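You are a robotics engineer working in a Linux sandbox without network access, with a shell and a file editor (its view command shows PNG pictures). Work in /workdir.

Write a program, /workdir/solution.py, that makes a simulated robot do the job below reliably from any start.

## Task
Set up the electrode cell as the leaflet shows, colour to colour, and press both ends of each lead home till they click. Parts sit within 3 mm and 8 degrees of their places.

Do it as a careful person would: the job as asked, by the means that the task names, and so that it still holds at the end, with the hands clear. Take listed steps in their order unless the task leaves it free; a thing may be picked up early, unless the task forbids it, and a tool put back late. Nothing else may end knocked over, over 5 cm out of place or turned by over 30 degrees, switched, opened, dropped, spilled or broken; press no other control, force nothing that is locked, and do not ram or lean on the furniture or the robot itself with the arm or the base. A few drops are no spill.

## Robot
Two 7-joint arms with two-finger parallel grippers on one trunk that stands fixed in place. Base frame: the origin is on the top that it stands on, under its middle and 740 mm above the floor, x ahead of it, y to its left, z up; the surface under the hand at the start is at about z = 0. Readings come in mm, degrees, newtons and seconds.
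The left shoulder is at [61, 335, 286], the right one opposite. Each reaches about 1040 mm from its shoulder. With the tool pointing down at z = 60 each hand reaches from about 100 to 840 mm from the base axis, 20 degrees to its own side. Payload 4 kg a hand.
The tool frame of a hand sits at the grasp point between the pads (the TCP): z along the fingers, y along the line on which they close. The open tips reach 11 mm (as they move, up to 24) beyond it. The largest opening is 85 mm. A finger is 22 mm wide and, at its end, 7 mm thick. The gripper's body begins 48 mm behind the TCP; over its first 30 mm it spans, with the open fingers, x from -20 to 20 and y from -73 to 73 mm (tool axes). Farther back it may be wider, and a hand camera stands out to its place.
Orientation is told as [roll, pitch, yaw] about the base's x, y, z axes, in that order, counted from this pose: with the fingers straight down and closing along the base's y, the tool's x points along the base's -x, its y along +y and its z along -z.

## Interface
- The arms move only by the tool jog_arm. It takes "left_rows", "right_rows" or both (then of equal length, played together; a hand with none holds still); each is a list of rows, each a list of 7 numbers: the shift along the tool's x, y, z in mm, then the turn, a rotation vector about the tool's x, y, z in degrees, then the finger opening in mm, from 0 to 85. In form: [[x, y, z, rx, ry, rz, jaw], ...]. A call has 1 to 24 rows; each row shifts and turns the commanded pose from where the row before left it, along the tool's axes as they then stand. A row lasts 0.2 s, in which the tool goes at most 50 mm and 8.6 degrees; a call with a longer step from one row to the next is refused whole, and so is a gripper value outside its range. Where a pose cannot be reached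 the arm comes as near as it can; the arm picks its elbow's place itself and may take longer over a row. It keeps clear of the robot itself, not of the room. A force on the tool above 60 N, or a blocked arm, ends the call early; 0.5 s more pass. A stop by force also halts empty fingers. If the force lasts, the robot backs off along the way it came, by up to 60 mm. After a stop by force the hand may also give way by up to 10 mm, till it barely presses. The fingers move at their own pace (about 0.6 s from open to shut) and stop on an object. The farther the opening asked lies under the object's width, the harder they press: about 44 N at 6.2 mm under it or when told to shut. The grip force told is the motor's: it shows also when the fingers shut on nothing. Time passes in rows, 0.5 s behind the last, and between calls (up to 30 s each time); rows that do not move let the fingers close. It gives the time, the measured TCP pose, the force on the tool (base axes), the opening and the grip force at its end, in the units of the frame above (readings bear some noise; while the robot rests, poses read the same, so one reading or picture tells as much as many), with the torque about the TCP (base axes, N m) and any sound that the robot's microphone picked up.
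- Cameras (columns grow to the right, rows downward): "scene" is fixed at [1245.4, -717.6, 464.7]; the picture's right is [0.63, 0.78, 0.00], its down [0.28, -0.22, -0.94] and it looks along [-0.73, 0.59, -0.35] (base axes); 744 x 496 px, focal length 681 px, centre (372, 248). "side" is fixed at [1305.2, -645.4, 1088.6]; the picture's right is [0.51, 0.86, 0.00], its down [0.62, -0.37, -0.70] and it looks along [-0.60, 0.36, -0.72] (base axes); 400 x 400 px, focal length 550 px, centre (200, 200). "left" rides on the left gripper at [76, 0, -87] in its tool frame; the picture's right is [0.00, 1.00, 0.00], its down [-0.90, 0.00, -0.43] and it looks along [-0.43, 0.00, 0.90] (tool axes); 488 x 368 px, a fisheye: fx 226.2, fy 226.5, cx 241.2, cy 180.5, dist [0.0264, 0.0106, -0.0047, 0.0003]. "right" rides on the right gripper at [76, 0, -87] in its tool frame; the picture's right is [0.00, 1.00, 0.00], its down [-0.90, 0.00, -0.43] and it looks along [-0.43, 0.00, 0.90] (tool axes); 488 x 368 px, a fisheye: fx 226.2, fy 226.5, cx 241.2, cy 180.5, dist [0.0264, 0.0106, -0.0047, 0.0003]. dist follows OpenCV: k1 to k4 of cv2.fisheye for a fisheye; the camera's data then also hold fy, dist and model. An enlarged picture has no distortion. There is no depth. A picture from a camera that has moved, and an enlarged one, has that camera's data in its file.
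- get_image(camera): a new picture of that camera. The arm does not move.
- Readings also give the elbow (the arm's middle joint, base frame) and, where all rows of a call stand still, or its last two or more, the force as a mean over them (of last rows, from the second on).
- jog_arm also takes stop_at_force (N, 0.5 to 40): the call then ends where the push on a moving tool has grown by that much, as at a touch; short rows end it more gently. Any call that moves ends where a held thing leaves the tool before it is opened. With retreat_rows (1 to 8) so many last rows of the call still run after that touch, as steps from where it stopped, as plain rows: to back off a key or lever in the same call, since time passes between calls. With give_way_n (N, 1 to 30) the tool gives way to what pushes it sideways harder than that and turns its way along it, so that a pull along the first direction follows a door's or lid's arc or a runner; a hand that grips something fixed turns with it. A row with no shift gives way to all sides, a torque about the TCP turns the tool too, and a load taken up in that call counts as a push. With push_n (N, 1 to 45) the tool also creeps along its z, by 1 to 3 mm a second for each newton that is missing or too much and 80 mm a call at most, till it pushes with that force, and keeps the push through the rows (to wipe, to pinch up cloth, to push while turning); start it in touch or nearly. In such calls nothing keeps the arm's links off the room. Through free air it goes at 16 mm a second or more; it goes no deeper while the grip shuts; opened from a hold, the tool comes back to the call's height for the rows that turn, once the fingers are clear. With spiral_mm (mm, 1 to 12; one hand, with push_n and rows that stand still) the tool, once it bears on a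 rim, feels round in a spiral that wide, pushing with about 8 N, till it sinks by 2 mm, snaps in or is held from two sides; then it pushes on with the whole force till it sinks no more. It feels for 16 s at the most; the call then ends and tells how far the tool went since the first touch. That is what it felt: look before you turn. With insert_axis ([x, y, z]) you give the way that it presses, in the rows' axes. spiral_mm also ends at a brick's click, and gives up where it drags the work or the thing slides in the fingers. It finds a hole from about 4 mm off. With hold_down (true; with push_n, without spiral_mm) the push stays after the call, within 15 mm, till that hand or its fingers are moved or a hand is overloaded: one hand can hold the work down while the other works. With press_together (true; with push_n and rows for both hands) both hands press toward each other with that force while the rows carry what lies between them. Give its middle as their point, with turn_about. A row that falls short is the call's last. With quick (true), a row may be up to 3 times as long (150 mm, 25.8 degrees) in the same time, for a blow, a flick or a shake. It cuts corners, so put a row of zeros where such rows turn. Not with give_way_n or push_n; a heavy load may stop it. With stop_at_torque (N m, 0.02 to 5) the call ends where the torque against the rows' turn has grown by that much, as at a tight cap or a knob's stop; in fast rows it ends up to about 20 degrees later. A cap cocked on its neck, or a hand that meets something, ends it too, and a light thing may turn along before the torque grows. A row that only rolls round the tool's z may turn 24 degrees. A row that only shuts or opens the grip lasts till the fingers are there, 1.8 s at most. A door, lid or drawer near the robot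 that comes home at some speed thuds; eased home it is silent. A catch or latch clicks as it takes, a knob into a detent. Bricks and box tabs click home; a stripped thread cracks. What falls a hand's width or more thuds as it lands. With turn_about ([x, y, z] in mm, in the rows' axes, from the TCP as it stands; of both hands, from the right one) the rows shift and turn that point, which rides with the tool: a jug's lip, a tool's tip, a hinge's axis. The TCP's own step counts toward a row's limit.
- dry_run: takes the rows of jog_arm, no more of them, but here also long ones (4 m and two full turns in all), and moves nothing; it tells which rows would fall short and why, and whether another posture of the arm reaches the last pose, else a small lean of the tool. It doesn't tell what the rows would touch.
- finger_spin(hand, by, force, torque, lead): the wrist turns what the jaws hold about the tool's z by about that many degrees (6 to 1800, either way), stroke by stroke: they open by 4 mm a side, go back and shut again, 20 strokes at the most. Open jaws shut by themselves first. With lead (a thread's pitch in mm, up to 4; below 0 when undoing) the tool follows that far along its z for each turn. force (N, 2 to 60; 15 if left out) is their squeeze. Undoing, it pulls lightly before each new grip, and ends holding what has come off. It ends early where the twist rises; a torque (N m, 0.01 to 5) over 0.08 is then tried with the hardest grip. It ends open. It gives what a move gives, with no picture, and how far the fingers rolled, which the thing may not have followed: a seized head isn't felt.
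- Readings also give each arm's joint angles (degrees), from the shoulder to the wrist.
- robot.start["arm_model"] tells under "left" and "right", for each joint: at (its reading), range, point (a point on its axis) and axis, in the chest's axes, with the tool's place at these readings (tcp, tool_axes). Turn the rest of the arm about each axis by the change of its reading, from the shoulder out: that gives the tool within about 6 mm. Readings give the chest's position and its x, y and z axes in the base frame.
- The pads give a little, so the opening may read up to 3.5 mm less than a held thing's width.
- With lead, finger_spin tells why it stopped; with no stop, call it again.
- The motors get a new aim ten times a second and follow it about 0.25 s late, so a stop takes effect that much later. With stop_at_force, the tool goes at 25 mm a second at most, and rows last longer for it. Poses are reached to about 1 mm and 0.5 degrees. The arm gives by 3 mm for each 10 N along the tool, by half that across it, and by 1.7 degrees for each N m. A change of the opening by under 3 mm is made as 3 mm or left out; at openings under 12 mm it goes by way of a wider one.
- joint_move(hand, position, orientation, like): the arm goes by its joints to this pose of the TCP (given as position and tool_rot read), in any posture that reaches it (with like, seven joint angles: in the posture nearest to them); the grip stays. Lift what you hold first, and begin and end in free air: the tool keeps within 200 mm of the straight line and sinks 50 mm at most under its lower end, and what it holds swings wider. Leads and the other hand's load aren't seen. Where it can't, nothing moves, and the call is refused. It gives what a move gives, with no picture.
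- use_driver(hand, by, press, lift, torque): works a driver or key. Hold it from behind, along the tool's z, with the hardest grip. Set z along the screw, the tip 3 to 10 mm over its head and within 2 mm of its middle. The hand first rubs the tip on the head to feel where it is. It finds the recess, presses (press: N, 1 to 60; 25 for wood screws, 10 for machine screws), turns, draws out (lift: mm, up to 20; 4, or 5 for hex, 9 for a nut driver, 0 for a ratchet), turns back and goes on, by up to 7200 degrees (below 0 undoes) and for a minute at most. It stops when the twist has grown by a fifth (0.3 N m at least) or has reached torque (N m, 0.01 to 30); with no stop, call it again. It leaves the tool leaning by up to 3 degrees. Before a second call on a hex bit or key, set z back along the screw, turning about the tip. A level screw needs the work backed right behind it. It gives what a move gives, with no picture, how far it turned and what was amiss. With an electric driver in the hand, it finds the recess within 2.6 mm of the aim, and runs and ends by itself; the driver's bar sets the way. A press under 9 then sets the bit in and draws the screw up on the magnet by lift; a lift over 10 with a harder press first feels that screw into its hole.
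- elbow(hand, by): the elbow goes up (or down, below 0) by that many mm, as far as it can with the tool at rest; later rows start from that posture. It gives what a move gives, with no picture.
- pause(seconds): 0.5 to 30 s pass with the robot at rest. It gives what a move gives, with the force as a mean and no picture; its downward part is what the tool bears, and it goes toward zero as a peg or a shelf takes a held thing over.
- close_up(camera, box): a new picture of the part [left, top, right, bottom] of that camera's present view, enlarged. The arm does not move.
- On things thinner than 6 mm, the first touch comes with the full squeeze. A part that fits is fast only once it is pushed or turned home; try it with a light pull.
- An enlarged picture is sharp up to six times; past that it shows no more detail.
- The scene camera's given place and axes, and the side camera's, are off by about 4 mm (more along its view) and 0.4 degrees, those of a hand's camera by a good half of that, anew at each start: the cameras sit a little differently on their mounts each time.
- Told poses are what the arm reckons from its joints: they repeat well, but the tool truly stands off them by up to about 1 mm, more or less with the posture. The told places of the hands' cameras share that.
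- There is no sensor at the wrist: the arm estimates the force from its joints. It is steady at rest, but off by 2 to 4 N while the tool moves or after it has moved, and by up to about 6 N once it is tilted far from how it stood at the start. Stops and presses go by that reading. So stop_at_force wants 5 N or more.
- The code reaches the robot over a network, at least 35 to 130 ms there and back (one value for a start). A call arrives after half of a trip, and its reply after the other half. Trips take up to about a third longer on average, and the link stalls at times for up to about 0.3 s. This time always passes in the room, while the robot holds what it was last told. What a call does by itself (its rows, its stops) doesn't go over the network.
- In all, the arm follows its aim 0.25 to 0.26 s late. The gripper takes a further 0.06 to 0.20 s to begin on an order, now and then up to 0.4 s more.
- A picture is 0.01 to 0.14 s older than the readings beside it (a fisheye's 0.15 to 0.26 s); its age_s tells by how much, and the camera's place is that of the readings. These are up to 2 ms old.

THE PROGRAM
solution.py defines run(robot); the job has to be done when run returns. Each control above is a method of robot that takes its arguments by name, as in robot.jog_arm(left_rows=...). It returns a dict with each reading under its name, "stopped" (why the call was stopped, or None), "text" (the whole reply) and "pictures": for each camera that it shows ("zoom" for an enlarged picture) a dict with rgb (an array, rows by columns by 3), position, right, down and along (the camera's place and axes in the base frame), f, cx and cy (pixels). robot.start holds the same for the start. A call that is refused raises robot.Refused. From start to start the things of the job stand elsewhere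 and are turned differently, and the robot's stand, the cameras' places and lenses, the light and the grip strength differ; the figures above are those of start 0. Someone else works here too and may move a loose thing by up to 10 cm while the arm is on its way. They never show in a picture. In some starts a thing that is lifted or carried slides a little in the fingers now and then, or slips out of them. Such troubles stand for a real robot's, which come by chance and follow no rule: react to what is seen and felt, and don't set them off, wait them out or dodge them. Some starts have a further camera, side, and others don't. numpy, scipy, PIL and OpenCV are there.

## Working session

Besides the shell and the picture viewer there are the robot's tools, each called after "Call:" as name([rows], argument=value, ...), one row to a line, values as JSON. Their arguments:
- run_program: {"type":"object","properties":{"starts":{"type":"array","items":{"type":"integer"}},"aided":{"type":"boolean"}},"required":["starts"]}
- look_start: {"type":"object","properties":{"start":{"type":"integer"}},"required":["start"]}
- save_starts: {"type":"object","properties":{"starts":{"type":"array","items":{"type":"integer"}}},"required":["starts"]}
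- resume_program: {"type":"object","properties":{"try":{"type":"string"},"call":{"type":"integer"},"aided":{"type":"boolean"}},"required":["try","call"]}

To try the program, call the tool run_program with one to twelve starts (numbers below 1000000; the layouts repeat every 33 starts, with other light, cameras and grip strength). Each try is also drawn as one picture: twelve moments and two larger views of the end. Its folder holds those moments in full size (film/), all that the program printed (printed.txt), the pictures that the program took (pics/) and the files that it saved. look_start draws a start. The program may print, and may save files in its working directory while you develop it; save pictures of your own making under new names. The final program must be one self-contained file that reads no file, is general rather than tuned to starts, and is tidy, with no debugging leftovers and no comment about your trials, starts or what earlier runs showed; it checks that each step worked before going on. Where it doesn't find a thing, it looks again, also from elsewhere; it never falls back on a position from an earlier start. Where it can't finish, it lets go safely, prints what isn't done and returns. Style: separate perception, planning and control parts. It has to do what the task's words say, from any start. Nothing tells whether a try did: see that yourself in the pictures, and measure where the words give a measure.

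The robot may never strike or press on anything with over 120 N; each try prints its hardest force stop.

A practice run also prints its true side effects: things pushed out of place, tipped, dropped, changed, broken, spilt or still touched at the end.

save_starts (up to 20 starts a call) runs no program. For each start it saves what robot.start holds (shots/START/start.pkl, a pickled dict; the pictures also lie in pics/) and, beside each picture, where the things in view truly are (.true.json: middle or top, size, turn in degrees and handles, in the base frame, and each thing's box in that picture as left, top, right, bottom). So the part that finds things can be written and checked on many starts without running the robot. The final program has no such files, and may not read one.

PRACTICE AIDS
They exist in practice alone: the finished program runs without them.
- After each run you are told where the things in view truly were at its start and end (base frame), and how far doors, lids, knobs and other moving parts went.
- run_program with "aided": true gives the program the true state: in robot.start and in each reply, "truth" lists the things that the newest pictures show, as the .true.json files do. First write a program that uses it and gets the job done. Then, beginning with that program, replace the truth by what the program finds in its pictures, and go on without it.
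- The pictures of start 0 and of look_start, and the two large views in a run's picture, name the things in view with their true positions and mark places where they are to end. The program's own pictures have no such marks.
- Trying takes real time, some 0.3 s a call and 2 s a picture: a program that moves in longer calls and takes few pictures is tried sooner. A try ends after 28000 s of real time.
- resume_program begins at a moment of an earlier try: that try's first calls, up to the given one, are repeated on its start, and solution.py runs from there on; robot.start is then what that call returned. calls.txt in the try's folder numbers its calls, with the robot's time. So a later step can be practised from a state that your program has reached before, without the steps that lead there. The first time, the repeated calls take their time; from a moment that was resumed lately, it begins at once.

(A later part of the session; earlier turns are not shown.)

Call:
run_program(starts=[32,201,204,207,210,213,216,219,222,225,228,231])

```text
start 32: the program ran to its end; ended at 2079 s after 1369 calls; force stops 0; side effects: blue clip on the floor; blue plug on the floor; picture: runs/068_start32/film.png
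truly, at the start (base frame, mm): glass cell middle [502.0, -287.0, 30.0], turned 77.0 degrees; stirring magnet middle [447.0, -218.0, 6.0], turned -81.0 degrees; cell lid middle [236.0, -312.0, 11.0], turned 5.0 degrees; green electrode middle [283.0, -88.0, 51.0], turned 29.0 degrees; red electrode middle [213.0, -126.0, 51.0], turned 29.0 degrees; blue electrode middle [318.0, -68.0, 51.0], turned 29.0 degrees; yellow gas tube middle [248.0, -107.0, 52.0], turned 29.0 degrees; green connector middle [587.0, -281.0, 7.0], turned -43.0 degrees; green plug middle [839.0, -249.0, 6.0], turned -84.0 degrees; red connector middle [731.0, -143.0, 6.0], turned -172.0 degrees; red plug middle [844.0, -100.0, 6.0], turned -99.0 degrees; blue connector middle [792.0, -46.0, 7.0], turned 118.0 degrees; blue plug middle [853.0, -118.0, 6.0], turned -95.0 degrees; leaflet middle [648.0, 178.0, 133.0], turned -9.0 degrees; potentiostat middle [530.0, -118.0, 56.0], turned 0.0 degrees; electrode holder middle [265.0, -97.0, 27.0], turned 29.0 degrees
truly, at the end (base frame, mm): glass cell middle [454.0, -117.0, 65.0], turned 72.0 degrees; stirring magnet middle [455.0, -118.0, 45.0], turned -94.0 degrees; cell lid middle [454.0, -106.0, 98.0], turned -2.0 degrees; green electrode middle [440.0, -131.0, 106.0], turned 59.0 degrees; red electrode middle [467.0, -132.0, 106.0], turned 44.0 degrees; blue electrode middle [468.0, -105.0, 106.0], turned -1.0 degrees; yellow gas tube middle [441.0, -104.0, 107.0], turned -32.0 degrees; green connector middle [437.0, -130.0, 148.0], turned 162.0 degrees; green plug middle [286.0, -302.0, 6.0], turned 70.0 degrees; red connector middle [470.0, -130.0, 148.0], turned 35.0 degrees; red plug middle [477.0, -322.0, 6.0], turned -116.0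 degrees; blue connector middle [1935.0, -75.0, -733.0], turned -75.0 degrees; blue plug middle [1653.0, 2.0, -734.0], turned 28.0 degrees; green lead middle [375.0, -187.0, 44.0]; red lead middle [456.0, -197.0, 41.0]; electrode holder middle [266.0, -98.0, 27.0], turned 29.0 degrees
Setback with the lid: the lid isn't where it was.
Setback with the blue connector: the blue connector isn't found.
Setback with the blue connector: the blue connector isn't found.
Setback with the blue connector: the blue connector isn't found.
Setback with the blue connector: the blue connector isn't found.
Setback with the blue connector: the blue connector isn't found.
Setback with the blue connector: the blue connector isn't found.
Setback with the blue connector: the blue connector isn't found.
Setback with the blue connector: the blue connector isn't found.
Setback with the blue connector: the blue connector isn't found.
Setback with the blue connector: the blue connector isn't found.
Given up: the blue connector isn't found.
Not done: blue connector, blue plug, green plug, red plug

start 201: the program ran to its end; ended at 1796 s after 1041 calls; force stops 0; side effects: none; picture: runs/068_start201/film.png
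truly, at the start (base frame, mm): glass cell middle [308.0, -344.0, 30.0], turned -109.0 degrees; stirring magnet middle [732.0, -294.0, 6.0], turned -149.0 degrees; cell lid middle [168.0, -269.0, 11.0], turned -167.0 degrees; green electrode middle [117.0, -126.0, 51.0], turned -9.0 degrees; red electrode middle [38.0, -114.0, 51.0], turned -9.0 degrees; blue electrode middle [156.0, -132.0, 51.0], turned -9.0 degrees; yellow gas tube middle [77.0, -120.0, 52.0], turned -9.0 degrees; green connector middle [817.0, -270.0, 8.0], turned -57.0 degrees; green plug middle [675.0, -358.0, 6.0], turned 68.0 degrees; red connector middle [705.0, 4.0, 8.0], turned 55.0 degrees; red plug middle [682.0, -163.0, 6.0], turned -129.0 degrees; blue connector middle [531.0, -5.0, 8.0], turned 122.0 degrees; blue plug middle [733.0, -77.0, 6.0], turned 83.0 degrees; leaflet middle [486.0, 182.0, 133.0], turned 12.0 degrees; potentiostat middle [430.0, -118.0, 56.0], turned 0.0 degrees; blue lead middle [656.0, -51.0, 2.0]
truly, at the end (base frame, mm): glass cell middle [356.0, -119.0, 65.0], turned -157.0 degrees; stirring magnet middle [352.0, -120.0, 45.0], turned -143.0 degrees; cell lid middle [355.0, -107.0, 98.0], turned 1.0 degrees; green electrode middle [342.0, -133.0, 106.0], turned 51.0 degrees; red electrode middle [370.0, -132.0, 106.0], turned -24.0 degrees; blue electrode middle [369.0, -105.0, 106.0], turned -54.0 degrees; yellow gas tube middle [342.0, -106.0, 107.0], turned -19.0 degrees; green connector middle [345.0, -134.0, 148.0], turned -27.0 degrees; green plug middle [458.0, -189.0, 48.0], turned 180.0 degrees; red connector middle [374.0, -131.0, 148.0], turned 37.0 degrees; red plug middle [500.0, -190.0, 48.0], turned -178.0 degrees; blue connector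 middle [372.0, -105.0, 148.0], turned 8.0 degrees; blue plug middle [542.0, -190.0, 48.0], turned -178.0 degrees; green lead middle [393.0, -194.0, 71.0]; blue lead middle [433.0, -205.0, 78.0]; red lead middle [424.0, -187.0, 71.0]
Setback with the green electrode: the green electrode doesn't go in.
Setback with the green electrode: the green electrode doesn't go in.

start 204: the program ran to its end; ended at 1303 s after 840 calls; force stops 0; side effects: none; picture: runs/068_start204/film.png
truly, at the start (base frame, mm): glass cell middle [429.0, -262.0, 30.0], turned 90.0 degrees; stirring magnet middle [676.0, -294.0, 6.0], turned -83.0 degrees; cell lid middle [199.0, -236.0, 11.0], turned 177.0 degrees; green electrode middle [325.0, -129.0, 51.0], turned -1.0 degrees; red electrode middle [245.0, -128.0, 51.0], turned -1.0 degrees; blue electrode middle [365.0, -129.0, 51.0], turned -1.0 degrees; yellow gas tube middle [285.0, -129.0, 52.0], turned -1.0 degrees; green connector middle [778.0, -341.0, 7.0], turned -64.0 degrees; green plug middle [823.0, -238.0, 6.0], turned -81.0 degrees; red connector middle [707.0, -230.0, 8.0], turned 94.0 degrees; red plug middle [856.0, -148.0, 6.0], turned 136.0 degrees; blue connector middle [845.0, -44.0, 8.0], turned 78.0 degrees; blue plug middle [943.0, 7.0, 6.0], turned 102.0 degrees; leaflet middle [558.0, 164.0, 133.0], turned 2.0 degrees; electrode holder middle [305.0, -129.0, 27.0], turned -1.0 degrees; potentiostat middle [630.0, -118.0, 56.0], turned 0.0 degrees
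truly, at the end (base frame, mm): glass cell middle [556.0, -118.0, 65.0], turned 164.0 degrees; stirring magnet middle [557.0, -118.0, 45.0], turned -108.0 degrees; cell lid middle [556.0, -107.0, 98.0], turned 1.0 degrees; green electrode middle [542.0, -132.0, 106.0], turned -15.0 degrees; red electrode middle [570.0, -132.0, 106.0], turned -130.0 degrees; blue electrode middle [570.0, -106.0, 106.0], turned -43.0 degrees; yellow gas tube middle [543.0, -106.0, 107.0], turned 32.0 degrees; green connector middle [539.0, -131.0, 148.0], turned 156.0 degrees; green plug middle [658.0, -190.0, 48.0], turned 180.0 degrees; red connector middle [567.0, -134.0, 148.0], turned -147.0 degrees; red plug middle [700.0, -190.0, 48.0], turned 180.0 degrees; blue connector middle [573.0, -104.0, 148.0], turned 26.0 degrees; blue plug middle [742.0, -190.0, 48.0], turned 180.0 degrees; electrode holder middle [305.0, -129.0, 27.0], turned -1.0 degrees
Setback with the glass: the glass isn't where it was.
Setback with the blue connector: the hand can't get at the blue connector.

start 207: the program ran to its end; ended at 1420 s after 925 calls; force stops 0; side effects: none; picture: runs/068_start207/film.png
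truly, at the start (base frame, mm): glass cell middle [594.0, -279.0, 30.0], turned -172.0 degrees; stirring magnet middle [265.0, -306.0, 6.0], turned -68.0 degrees; cell lid middle [258.0, -11.0, 11.0], turned 36.0 degrees; green electrode middle [267.0, -200.0, 51.0], turned -8.0 degrees; red electrode middle [188.0, -189.0, 51.0], turned -8.0 degrees; blue electrode middle [307.0, -205.0, 51.0], turned -8.0 degrees; yellow gas tube middle [227.0, -194.0, 52.0], turned -8.0 degrees; green connector middle [719.0, -163.0, 7.0], turned -39.0 degrees; green plug middle [839.0, -313.0, 6.0], turned -126.0 degrees; red connector middle [624.0, 13.0, 6.0], turned -173.0 degrees; red plug middle [818.0, -218.0, 6.0], turned 77.0 degrees; blue connector middle [746.0, -285.0, 6.0], turned -47.0 degrees; blue plug middle [820.0, -82.0, 6.0], turned 104.0 degrees; leaflet middle [633.0, 183.0, 133.0], turned -4.0 degrees; potentiostat middle [530.0, -118.0, 56.0], turned 0.0 degrees; electrode holder middle [247.0, -197.0, 27.0], turned -8.0 degrees
truly, at the end (base frame, mm): glass cell middle [456.0, -118.0, 65.0], turned -171.0 degrees; stirring magnet middle [456.0, -117.0, 45.0], turned -42.0 degrees; cell lid middle [456.0, -106.0, 98.0], turned 1.0 degrees; green electrode middle [443.0, -131.0, 106.0], turned -62.0 degrees; red electrode middle [470.0, -131.0, 106.0], turned -139.0 degrees; blue electrode middle [469.0, -105.0, 106.0], turned -6.0 degrees; yellow gas tube middle [443.0, -105.0, 107.0], turned 33.0 degrees; green connector middle [438.0, -131.0, 148.0], turned -174.0 degrees; green plug middle [558.0, -189.0, 48.0], turned 1.0 degrees; red connector middle [467.0, -132.0, 148.0], turned -165.0 degrees; red plug middle [601.0, -189.0, 48.0], turned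 7.0 degrees; blue connector middle [466.0, -104.0, 148.0], turned 173.0 degrees; blue plug middle [642.0, -195.0, 47.0], turned 169.0 degrees; electrode holder middle [247.0, -196.0, 27.0], turned -8.0 degrees; green lead middle [459.0, -194.0, 53.0]; blue lead middle [534.0, -185.0, 61.0]
Setback with the blue plug: the blue plug has slipped out.
Setback with the green plug: the arm was stopped on its way.

start 210: the program ran to its end; ended at 2672 s after 1622 calls; force stops 0; side effects: none; picture: runs/068_start210/film.png
truly, at the start (base frame, mm): glass cell middle [194.0, -335.0, 30.0], turned -162.0 degrees; stirring magnet middle [673.0, -262.0, 6.0], turned 145.0 degrees; cell lid middle [368.0, -252.0, 11.0], turned -138.0 degrees; green electrode middle [286.0, -105.0, 51.0], turned -20.0 degrees; red electrode middle [211.0, -78.0, 51.0], turned -20.0 degrees; blue electrode middle [324.0, -119.0, 51.0], turned -20.0 degrees; yellow gas tube middle [249.0, -91.0, 52.0], turned -20.0 degrees; green connector middle [598.0, -283.0, 8.0], turned 94.0 degrees; green plug middle [817.0, -333.0, 6.0], turned -95.0 degrees; red connector middle [517.0, -275.0, 7.0], turned 57.0 degrees; red plug middle [849.0, -195.0, 6.0], turned -160.0 degrees; blue connector middle [733.0, -298.0, 8.0], turned 34.0 degrees; blue plug middle [702.0, -14.0, 6.0], turned 111.0 degrees; leaflet middle [485.0, 191.0, 133.0], turned -6.0 degrees; potentiostat middle [530.0, -118.0, 56.0], turned 0.0 degrees; electrode holder middle [268.0, -98.0, 27.0], turned -20.0 degrees
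truly, at the end (base frame, mm): glass cell middle [457.0, -115.0, 65.0], turned 137.0 degrees; stirring magnet middle [459.0, -130.0, 45.0], turned 161.0 degrees; cell lid middle [462.0, -104.0, 98.0], turned -28.0 degrees; green electrode middle [438.0, -119.0, 106.0], turned 46.0 degrees; red electrode middle [523.0, -111.0, 41.0], turned -4.0 degrees; blue electrode middle [475.0, -109.0, 106.0], turned -55.0 degrees; yellow gas tube middle [451.0, -96.0, 107.0], turned -55.0 degrees; green connector middle [688.0, -255.0, 11.0], turned 6.0 degrees; green plug middle [835.0, -361.0, 6.0], turned 143.0 degrees; red connector middle [493.0, -131.0, 87.0], turned 94.0 degrees; red plug middle [666.0, -282.0, 6.0], turned 111.0 degrees; blue connector middle [479.0, -110.0, 148.0], turned -9.0 degrees; blue plug middle [425.0, -326.0, 6.0], turned 20.0 degrees; blue lead middle [463.0, -186.0, 50.0]; electrode holder middle [266.0, -98.0, 27.0], turned -20.0 degrees
Setback with the green connector: the green connector isn't in its seat.
Setback with the green electrode: the green electrode doesn't go in.
Setback with the green connector: the fingers don't hold the green connector.
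Setback with the red connector: the red connector doesn't go in.
Setback with the red connector: the red connector isn't in its seat.
Setback with the green connector: the green connector doesn't click.
Setback with the green connector: the green connector doesn't click.
Setback with the red connector: the red connector doesn't click.
Setback with the red electrode: the red electrode doesn't go in.
Setback with the green electrode: the green electrode doesn't go in.
Setback with the green electrode: the green electrode doesn't go in.
Setback with the green electrode: the green electrode doesn't go in.
Setback with the green electrode: the green electrode doesn't go in.
Setback with the green connector: the green electrode doesn't go in.
Given up: the green electrode doesn't go in.
Not done: green electrode, green connector, blue plug, green plug, red plug

start 213: the program ran to its end; ended at 1284 s after 842 calls; force stops 0; side effects: none; picture: runs/068_start213/film.png
truly, at the start (base frame, mm): glass cell middle [342.0, -323.0, 30.0], turned 52.0 degrees; stirring magnet middle [96.0, -203.0, 6.0], turned -171.0 degrees; cell lid middle [562.0, -312.0, 11.0], turned 125.0 degrees; green electrode middle [268.0, -154.0, 51.0], turned 32.0 degrees; red electrode middle [200.0, -197.0, 51.0], turned 32.0 degrees; blue electrode middle [302.0, -133.0, 51.0], turned 32.0 degrees; yellow gas tube middle [234.0, -176.0, 52.0], turned 32.0 degrees; green connector middle [725.0, -145.0, 8.0], turned -45.0 degrees; green plug middle [848.0, -241.0, 6.0], turned -106.0 degrees; red connector middle [778.0, -19.0, 7.0], turned -122.0 degrees; red plug middle [774.0, -227.0, 6.0], turned 66.0 degrees; blue connector middle [744.0, -41.0, 7.0],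 turned 89.0 degrees; blue plug middle [844.0, 5.0, 6.0], turned 89.0 degrees; leaflet middle [656.0, 170.0, 133.0], turned -12.0 degrees; potentiostat middle [530.0, -118.0, 56.0], turned 0.0 degrees; green lead middle [825.0, -271.0, 3.0]
truly, at the end (base frame, mm): glass cell middle [456.0, -118.0, 65.0], turned 114.0 degrees; stirring magnet middle [457.0, -119.0, 45.0], turned 169.0 degrees; cell lid middle [456.0, -107.0, 98.0], turned 2.0 degrees; green electrode middle [444.0, -133.0, 106.0], turned 78.0 degrees; red electrode middle [471.0, -132.0, 106.0], turned -37.0 degrees; blue electrode middle [469.0, -105.0, 106.0], turned 6.0 degrees; yellow gas tube middle [443.0, -106.0, 107.0], turned 90.0 degrees; green connector middle [446.0, -135.0, 148.0], turned -46.0 degrees; green plug middle [558.0, -189.0, 48.0], turned -180.0 degrees; red connector middle [472.0, -135.0, 148.0], turned -69.0 degrees; red plug middle [600.0, -189.0, 48.0], turned 0.0 degrees; blue connector middle [465.0, -104.0, 148.0], turned 140.0 degrees; blue plug middle [642.0, -189.0, 48.0], turned 179.0 degrees; electrode holder middle [251.0, -166.0, 27.0], turned 32.0 degrees; blue lead middle [517.0, -178.0, 95.0]; green lead middle [524.0, -235.0, 65.0]

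start 216: the program ran to its end; ended at 1410 s after 890 calls; force stops 0; side effects: none; picture: runs/068_start216/film.png
truly, at the start (base frame, mm): glass cell middle [654.0, -277.0, 30.0], turned 9.0 degrees; stirring magnet middle [745.0, -297.0, 6.0], turned 119.0 degrees; cell lid middle [379.0, -316.0, 11.0], turned 45.0 degrees; green electrode middle [297.0, -102.0, 51.0], turned -11.0 degrees; red electrode middle [219.0, -87.0, 51.0], turned -11.0 degrees; blue electrode middle [337.0, -110.0, 51.0], turned -11.0 degrees; yellow gas tube middle [258.0, -94.0, 52.0], turned -11.0 degrees; green connector middle [766.0, -80.0, 8.0], turned -115.0 degrees; green plug middle [796.0, -343.0, 6.0], turned -86.0 degrees; red connector middle [511.0, 22.0, 8.0], turned -165.0 degrees; red plug middle [768.0, -174.0, 6.0], turned 94.0 degrees; blue connector middle [784.0, -34.0, 8.0], turned 162.0 degrees; blue plug middle [894.0, 6.0, 6.0], turned 98.0 degrees; leaflet middle [484.0, 180.0, 133.0], turned -8.0 degrees; electrode holder middle [278.0, -98.0, 27.0], turned -11.0 degrees; potentiostat middle [580.0, -118.0, 56.0], turned 0.0 degrees
truly, at the end (base frame, mm): glass cell middle [506.0, -118.0, 65.0], turned 10.0 degrees; stirring magnet middle [506.0, -119.0, 45.0], turned 116.0 degrees; cell lid middle [506.0, -106.0, 98.0], turned 1.0 degrees; green electrode middle [493.0, -131.0, 106.0], turned -13.0 degrees; red electrode middle [520.0, -131.0, 106.0], turned -88.0 degrees; blue electrode middle [519.0, -104.0, 106.0], turned 18.0 degrees; yellow gas tube middle [492.0, -104.0, 107.0], turned 26.0 degrees; green connector middle [493.0, -131.0, 148.0], turned -136.0 degrees; green plug middle [608.0, -189.0, 48.0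], turned 0.0 degrees; red connector middle [521.0, -134.0, 148.0], turned -77.0 degrees; red plug middle [650.0, -190.0, 48.0], turned 0.0 degrees; blue connector middle [517.0, -102.0, 148.0], turned 80.0 degrees; blue plug middle [692.0, -190.0, 48.0], turned 176.0 degrees; electrode holder middle [278.0, -98.0, 27.0], turned -11.0 degrees; blue lead middle [568.0, -190.0, 75.0]; green lead middle [549.0, -192.0, 58.0]
Setback with the lid: the lid has slipped out.

start 219: the program ran to its end; ended at 1511 s after 899 calls; force stops 0; side effects: none; picture: runs/068_start219/film.png
truly, at the start (base frame, mm): glass cell middle [335.0, 68.0, 30.0], turned -134.0 degrees; stirring magnet middle [483.0, -309.0, 6.0], turned -23.0 degrees; cell lid middle [288.0, -272.0, 11.0], turned -44.0 degrees; green electrode middle [241.0, -144.0, 51.0], turned -12.0 degrees; red electrode middle [163.0, -127.0, 51.0], turned -12.0 degrees; blue electrode middle [280.0, -152.0, 51.0], turned -12.0 degrees; yellow gas tube middle [202.0, -136.0, 52.0], turned -12.0 degrees; green connector middle [680.0, -281.0, 7.0], turned -132.0 degrees; green plug middle [799.0, -237.0, 6.0], turned -106.0 degrees; red connector middle [724.0, -289.0, 7.0], turned 7.0 degrees; red plug middle [829.0, -195.0, 6.0], turned 147.0 degrees; blue connector middle [673.0, -357.0, 7.0], turned -59.0 degrees; blue plug middle [766.0, -79.0, 6.0], turned 88.0 degrees; leaflet middle [642.0, 98.0, 133.0], turned 8.0 degrees; potentiostat middle [530.0, -118.0, 56.0], turned 0.0 degrees; green lead middle [786.0, -324.0, 2.0]
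truly, at the end (base frame, mm): glass cell middle [456.0, -117.0, 65.0], turned 177.0 degrees; stirring magnet middle [457.0, -119.0, 45.0], turned -15.0 degrees; cell lid middle [455.0, -105.0, 98.0], turned 1.0 degrees; green electrode middle [443.0, -130.0, 106.0], turned -98.0 degrees; red electrode middle [470.0, -130.0, 106.0], turned -153.0 degrees; blue electrode middle [468.0, -103.0, 106.0], turned -45.0 degrees; yellow gas tube middle [442.0, -104.0, 107.0], turned -122.0 degrees; green connector middle [440.0, -129.0, 148.0], turned 156.0 degrees; green plug middle [558.0, -189.0, 48.0], turned 180.0 degrees; red connector middle [467.0, -132.0, 147.0], turned -142.0 degrees; red plug middle [600.0, -189.0, 48.0], turned 171.0 degrees; blue connector middle [463.0, -101.0, 148.0], turned 161.0 degrees; blue plug middle [642.0, -189.0, 48.0], turned 178.0 degrees; electrode holder middle [222.0, -140.0, 27.0], turned -12.0 degrees; blue lead middle [505.0, -178.0, 74.0]; green lead middle [495.0, -180.0, 56.0]

start 222: the program ran to its end; ended at 1797 s after 1107 calls; force stops 0; side effects: none; picture: runs/068_start222/film.png
truly, at the start (base frame, mm): glass cell middle [444.0, -333.0, 30.0], turned 122.0 degrees; stirring magnet middle [638.0, -224.0, 6.0], turned 127.0 degrees; cell lid middle [216.0, -300.0, 11.0], turned 14.0 degrees; green electrode middle [249.0, -166.0, 51.0], turned 2.0 degrees; red electrode middle [169.0, -169.0, 51.0], turned 2.0 degrees; blue electrode middle [289.0, -165.0, 51.0], turned 2.0 degrees; yellow gas tube middle [209.0, -168.0, 52.0], turned 2.0 degrees; green connector middle [838.0, -1.0, 8.0], turned 32.0 degrees; green plug middle [791.0, -277.0, 6.0], turned -101.0 degrees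; red connector middle [538.0, 3.0, 7.0], turned -133.0 degrees; red plug middle [744.0, -237.0, 6.0], turned -119.0 degrees; blue connector middle [720.0, 6.0, 8.0], turned 84.0 degrees; blue plug middle [845.0, -109.0, 6.0], turned -129.0 degrees; leaflet middle [463.0, 178.0, 133.0], turned 5.0 degrees; potentiostat middle [530.0, -118.0, 56.0], turned 0.0 degrees; red lead middle [668.0, -107.0, 2.0]
truly, at the end (base frame, mm): glass cell middle [456.0, -118.0, 65.0], turned -167.0 degrees; stirring magnet middle [455.0, -117.0, 45.0], turned 111.0 degrees; cell lid middle [456.0, -106.0, 98.0], turned 0.0 degrees; green electrode middle [443.0, -131.0, 106.0], turned -80.0 degrees; red electrode middle [470.0, -131.0, 106.0], turned -148.0 degrees; blue electrode middle [469.0, -104.0, 106.0], turned -35.0 degrees; yellow gas tube middle [443.0, -104.0, 107.0], turned 25.0 degrees; green connector middle [443.0, -134.0, 148.0], turned -89.0 degrees; green plug middle [558.0, -190.0, 48.0], turned -174.0 degrees; red connector middle [472.0, -129.0, 148.0], turned 45.0 degrees; red plug middle [600.0, -190.0, 48.0], turned -1.0 degrees; blue connector middle [465.0, -104.0, 148.0], turned -142.0 degrees; blue plug middle [642.0, -190.0, 48.0], turned 0.0 degrees; electrode holder middle [229.0, -166.0, 27.0], turned 2.0 degrees; green lead middle [477.0, -208.0, 59.0]; blue lead middle [532.0, -177.0, 81.0]
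Setback with the red connector: the arm was stopped on its way.
Setback with the red connector: the arm was stopped on its way.
Setback with the red connector: the arm was stopped on its way.
Setback with the red connector: the arm was stopped on its way.

start 225: the program ran to its end; ended at 1964 s after 1143 calls; force stops 0; side effects: none; picture: runs/068_start225/film.png
truly, at the start (base frame, mm): glass cell middle [476.0, -335.0, 30.0], turned -164.0 degrees; stirring magnet middle [499.0, -227.0, 6.0], turned 70.0 degrees; cell lid middle [78.0, -222.0, 11.0], turned -89.0 degrees; green electrode middle [257.0, -3.0, 51.0], turned 23.0 degrees; red electrode middle [183.0, -34.0, 51.0], turned 23.0 degrees; blue electrode middle [293.0, 13.0, 51.0], turned 23.0 degrees; yellow gas tube middle [220.0, -18.0, 52.0], turned 23.0 degrees; green connector middle [569.0, -244.0, 8.0], turned 166.0 degrees; green plug middle [870.0, -284.0, 6.0], turned -93.0 degrees; red connector middle [510.0, -26.0, 6.0], turned -118.0 degrees; red plug middle [801.0, -177.0, 6.0], turned -81.0 degrees; blue connector middle [697.0, -15.0, 7.0], turned 173.0 degrees; blue plug middle [736.0, -74.0, 6.0], turned 90.0 degrees; leaflet middle [626.0, 188.0, 133.0], turned 3.0 degrees; potentiostat middle [530.0, -118.0, 56.0], turned 0.0 degrees; red lead middle [673.0, -84.0, 2.0]
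truly, at the end (base frame, mm): glass cell middle [455.0, -118.0, 65.0], turned -86.0 degrees; stirring magnet middle [455.0, -118.0, 45.0], turned 100.0 degrees; cell lid middle [455.0, -106.0, 98.0], turned -2.0 degrees; green electrode middle [441.0, -131.0, 106.0], turned -51.0 degrees; red electrode middle [467.0, -132.0, 106.0], turned -7.0 degrees; blue electrode middle [468.0, -106.0, 106.0], turned 14.0 degrees; yellow gas tube middle [441.0, -104.0, 107.0], turned -41.0 degrees; green connector middle [438.0, -129.0, 148.0], turned 143.0 degrees; green plug middle [558.0, -190.0, 48.0], turned 0.0 degrees; red connector middle [464.0, -133.0, 148.0], turned -160.0 degrees; red plug middle [600.0, -190.0, 48.0], turned 0.0 degrees; blue connector middle [464.0, -105.0, 148.0], turned 165.0 degrees; blue plug middle [642.0, -190.0, 48.0], turned 175.0 degrees; green lead middle [489.0, -182.0, 61.0]; blue lead middle [516.0, -194.0, 75.0]; electrode holder middle [238.0, -11.0, 27.0], turned 23.0 degrees

start 228: the program ran to its end; ended at 1171 s after 770 calls; force stops 0; side effects: none; picture: runs/068_start228/film.png
truly, at the start (base frame, mm): glass cell middle [485.0, -298.0, 30.0], turned 149.0 degrees; stirring magnet middle [487.0, -218.0, 6.0], turned 28.0 degrees; cell lid middle [216.0, -206.0, 11.0], turned -17.0 degrees; green electrode middle [244.0, -27.0, 51.0], turned -3.0 degrees; red electrode middle [164.0, -23.0, 51.0], turned -3.0 degrees; blue electrode middle [284.0, -29.0, 51.0], turned -3.0 degrees; yellow gas tube middle [204.0, -25.0, 52.0], turned -3.0 degrees; green connector middle [637.0, -358.0, 6.0], turned -127.0 degrees; green plug middle [847.0, -256.0, 6.0], turned -81.0 degrees; red connector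 middle [676.0, 33.0, 7.0], turned -74.0 degrees; red plug middle [863.0, -144.0, 6.0], turned 101.0 degrees; blue connector middle [744.0, -139.0, 8.0], turned -145.0 degrees; blue plug middle [774.0, 20.0, 6.0], turned 127.0 degrees; potentiostat middle [530.0, -118.0, 56.0], turned 0.0 degrees; electrode holder middle [224.0, -26.0, 27.0], turned -3.0 degrees; leaflet middle [605.0, 211.0, 133.0], turned -14.0 degrees
truly, at the end (base frame, mm): glass cell middle [456.0, -118.0, 65.0], turned 139.0 degrees; stirring magnet middle [455.0, -118.0, 45.0], turned 37.0 degrees; cell lid middle [456.0, -107.0, 98.0], turned 1.0 degrees; green electrode middle [442.0, -132.0, 106.0], turned -59.0 degrees; red electrode middle [470.0, -132.0, 106.0], turned 36.0 degrees; blue electrode middle [469.0, -105.0, 106.0], turned 7.0 degrees; yellow gas tube middle [442.0, -105.0, 107.0], turned 0.0 degrees; green connector middle [439.0, -131.0, 148.0], turned 160.0 degrees; green plug middle [558.0, -189.0, 48.0], turned 178.0 degrees; red connector middle [471.0, -137.0, 148.0], turned -76.0 degrees; red plug middle [600.0, -190.0, 48.0], turned 176.0 degrees; blue connector middle [473.0, -104.0, 148.0], turned 12.0 degrees; blue plug middle [642.0, -189.0, 48.0], turned 138.0 degrees; green lead middle [481.0, -188.0, 64.0]; blue lead middle [531.0, -199.0, 77.0]; electrode holder middle [224.0, -26.0, 27.0], turned -3.0 degrees

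start 231: the program ran to its end; ended at 1117 s after 733 calls; force stops 0; side effects: none; picture: runs/068_start231/film.png
truly, at the start (base frame, mm): glass cell middle [675.0, -281.0, 30.0], turned 177.0 degrees; stirring magnet middle [312.0, -171.0, 6.0], turned -155.0 degrees; cell lid middle [380.0, -289.0, 11.0], turned 134.0 degrees; green electrode middle [270.0, -76.0, 51.0], turned -32.0 degrees; red electrode middle [202.0, -34.0, 51.0], turned -32.0 degrees; blue electrode middle [304.0, -97.0, 51.0], turned -32.0 degrees; yellow gas tube middle [236.0, -55.0, 52.0], turned -32.0 degrees; green connector middle [736.0, -252.0, 9.0], turned 146.0 degrees; green plug middle [756.0, -300.0, 6.0], turned -123.0 degrees; red connector middle [509.0, -264.0, 8.0], turned 164.0 degrees; red plug middle [690.0, -210.0, 6.0], turned -94.0 degrees; blue connector middle [919.0, -57.0, 8.0], turned -164.0 degrees; blue plug middle [847.0, -91.0, 6.0], turned 88.0 degrees; leaflet middle [422.0, 162.0, 133.0], turned 5.0 degrees; potentiostat middle [530.0, -118.0, 56.0], turned 0.0 degrees; red lead middle [636.0, -234.0, 2.0]
truly, at the end (base frame, mm): glass cell middle [456.0, -118.0, 65.0], turned -142.0 degrees; stirring magnet middle [456.0, -118.0, 45.0], turned 177.0 degrees; cell lid middle [456.0, -106.0, 98.0], turned 2.0 degrees; green electrode middle [443.0, -132.0, 106.0], turned -91.0 degrees; red electrode middle [471.0, -131.0, 106.0], turned -28.0 degrees; blue electrode middle [469.0, -105.0, 106.0], turned -41.0 degrees; yellow gas tube middle [443.0, -105.0, 107.0], turned -29.0 degrees; green connector middle [439.0, -129.0, 148.0], turned 138.0 degrees; green plug middle [558.0, -190.0, 48.0], turned 178.0 degrees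; red connector middle [469.0, -134.0, 148.0], turned -138.0 degrees; red plug middle [600.0, -189.0, 48.0], turned 2.0 degrees; blue connector middle [466.0, -105.0, 148.0], turned -167.0 degrees; blue plug middle [642.0, -189.0, 48.0], turned 177.0 degrees; green lead middle [480.0, -198.0, 60.0]; electrode holder middle [253.0, -65.0, 27.0], turned -32.0 degrees; red lead middle [507.0, -206.0, 68.0]
```

```bash
cd /workdir; cmp solution.py /tmp/solution_068.py && echo unchanged; for s in 32 201 204 207 210 213 216 219 222 225 228 231; do echo "$s $(grep -c -i -E 'click|snap' runs/068_start$s/calls.txt) $(grep -c -i thud runs/068_start$s/calls.txt)"; done; tail -4 runs/068_start207/calls.txt | cut -c1-200
```

```text
unchanged
32 0 0
201 0 0
204 0 0
207 0 0
210 0 0
213 0 0
216 0 0
219 0 0
222 0 0
225 0 0
228 0 0
231 0 0
922 1416.0 s jog_arm
923 1417.0 s pause
924 1417.1 s close_up
925 1420.2 s jog_arm
```

View /workdir/runs/068_start207/film.png

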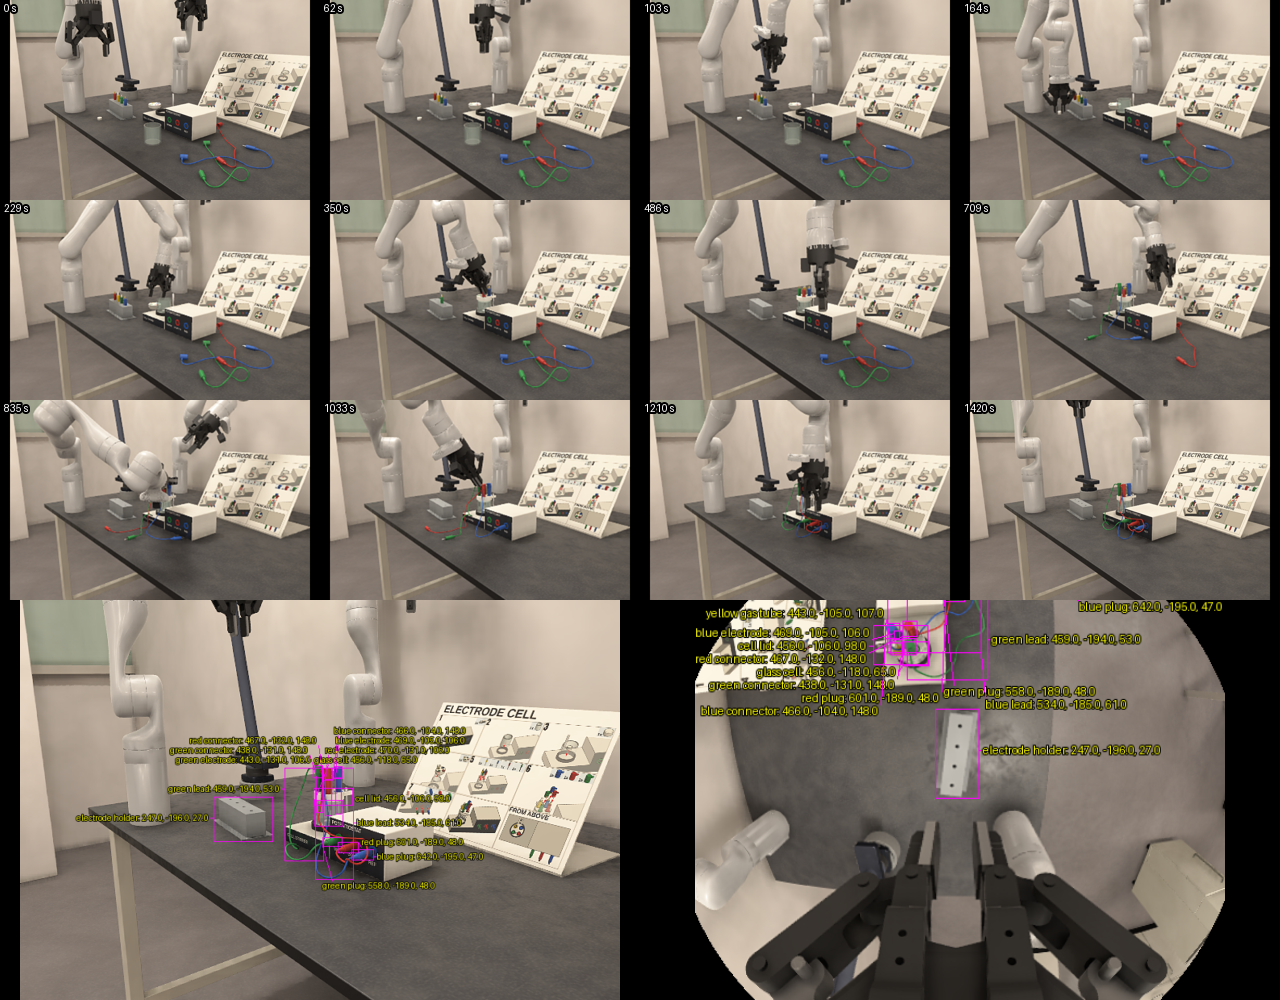

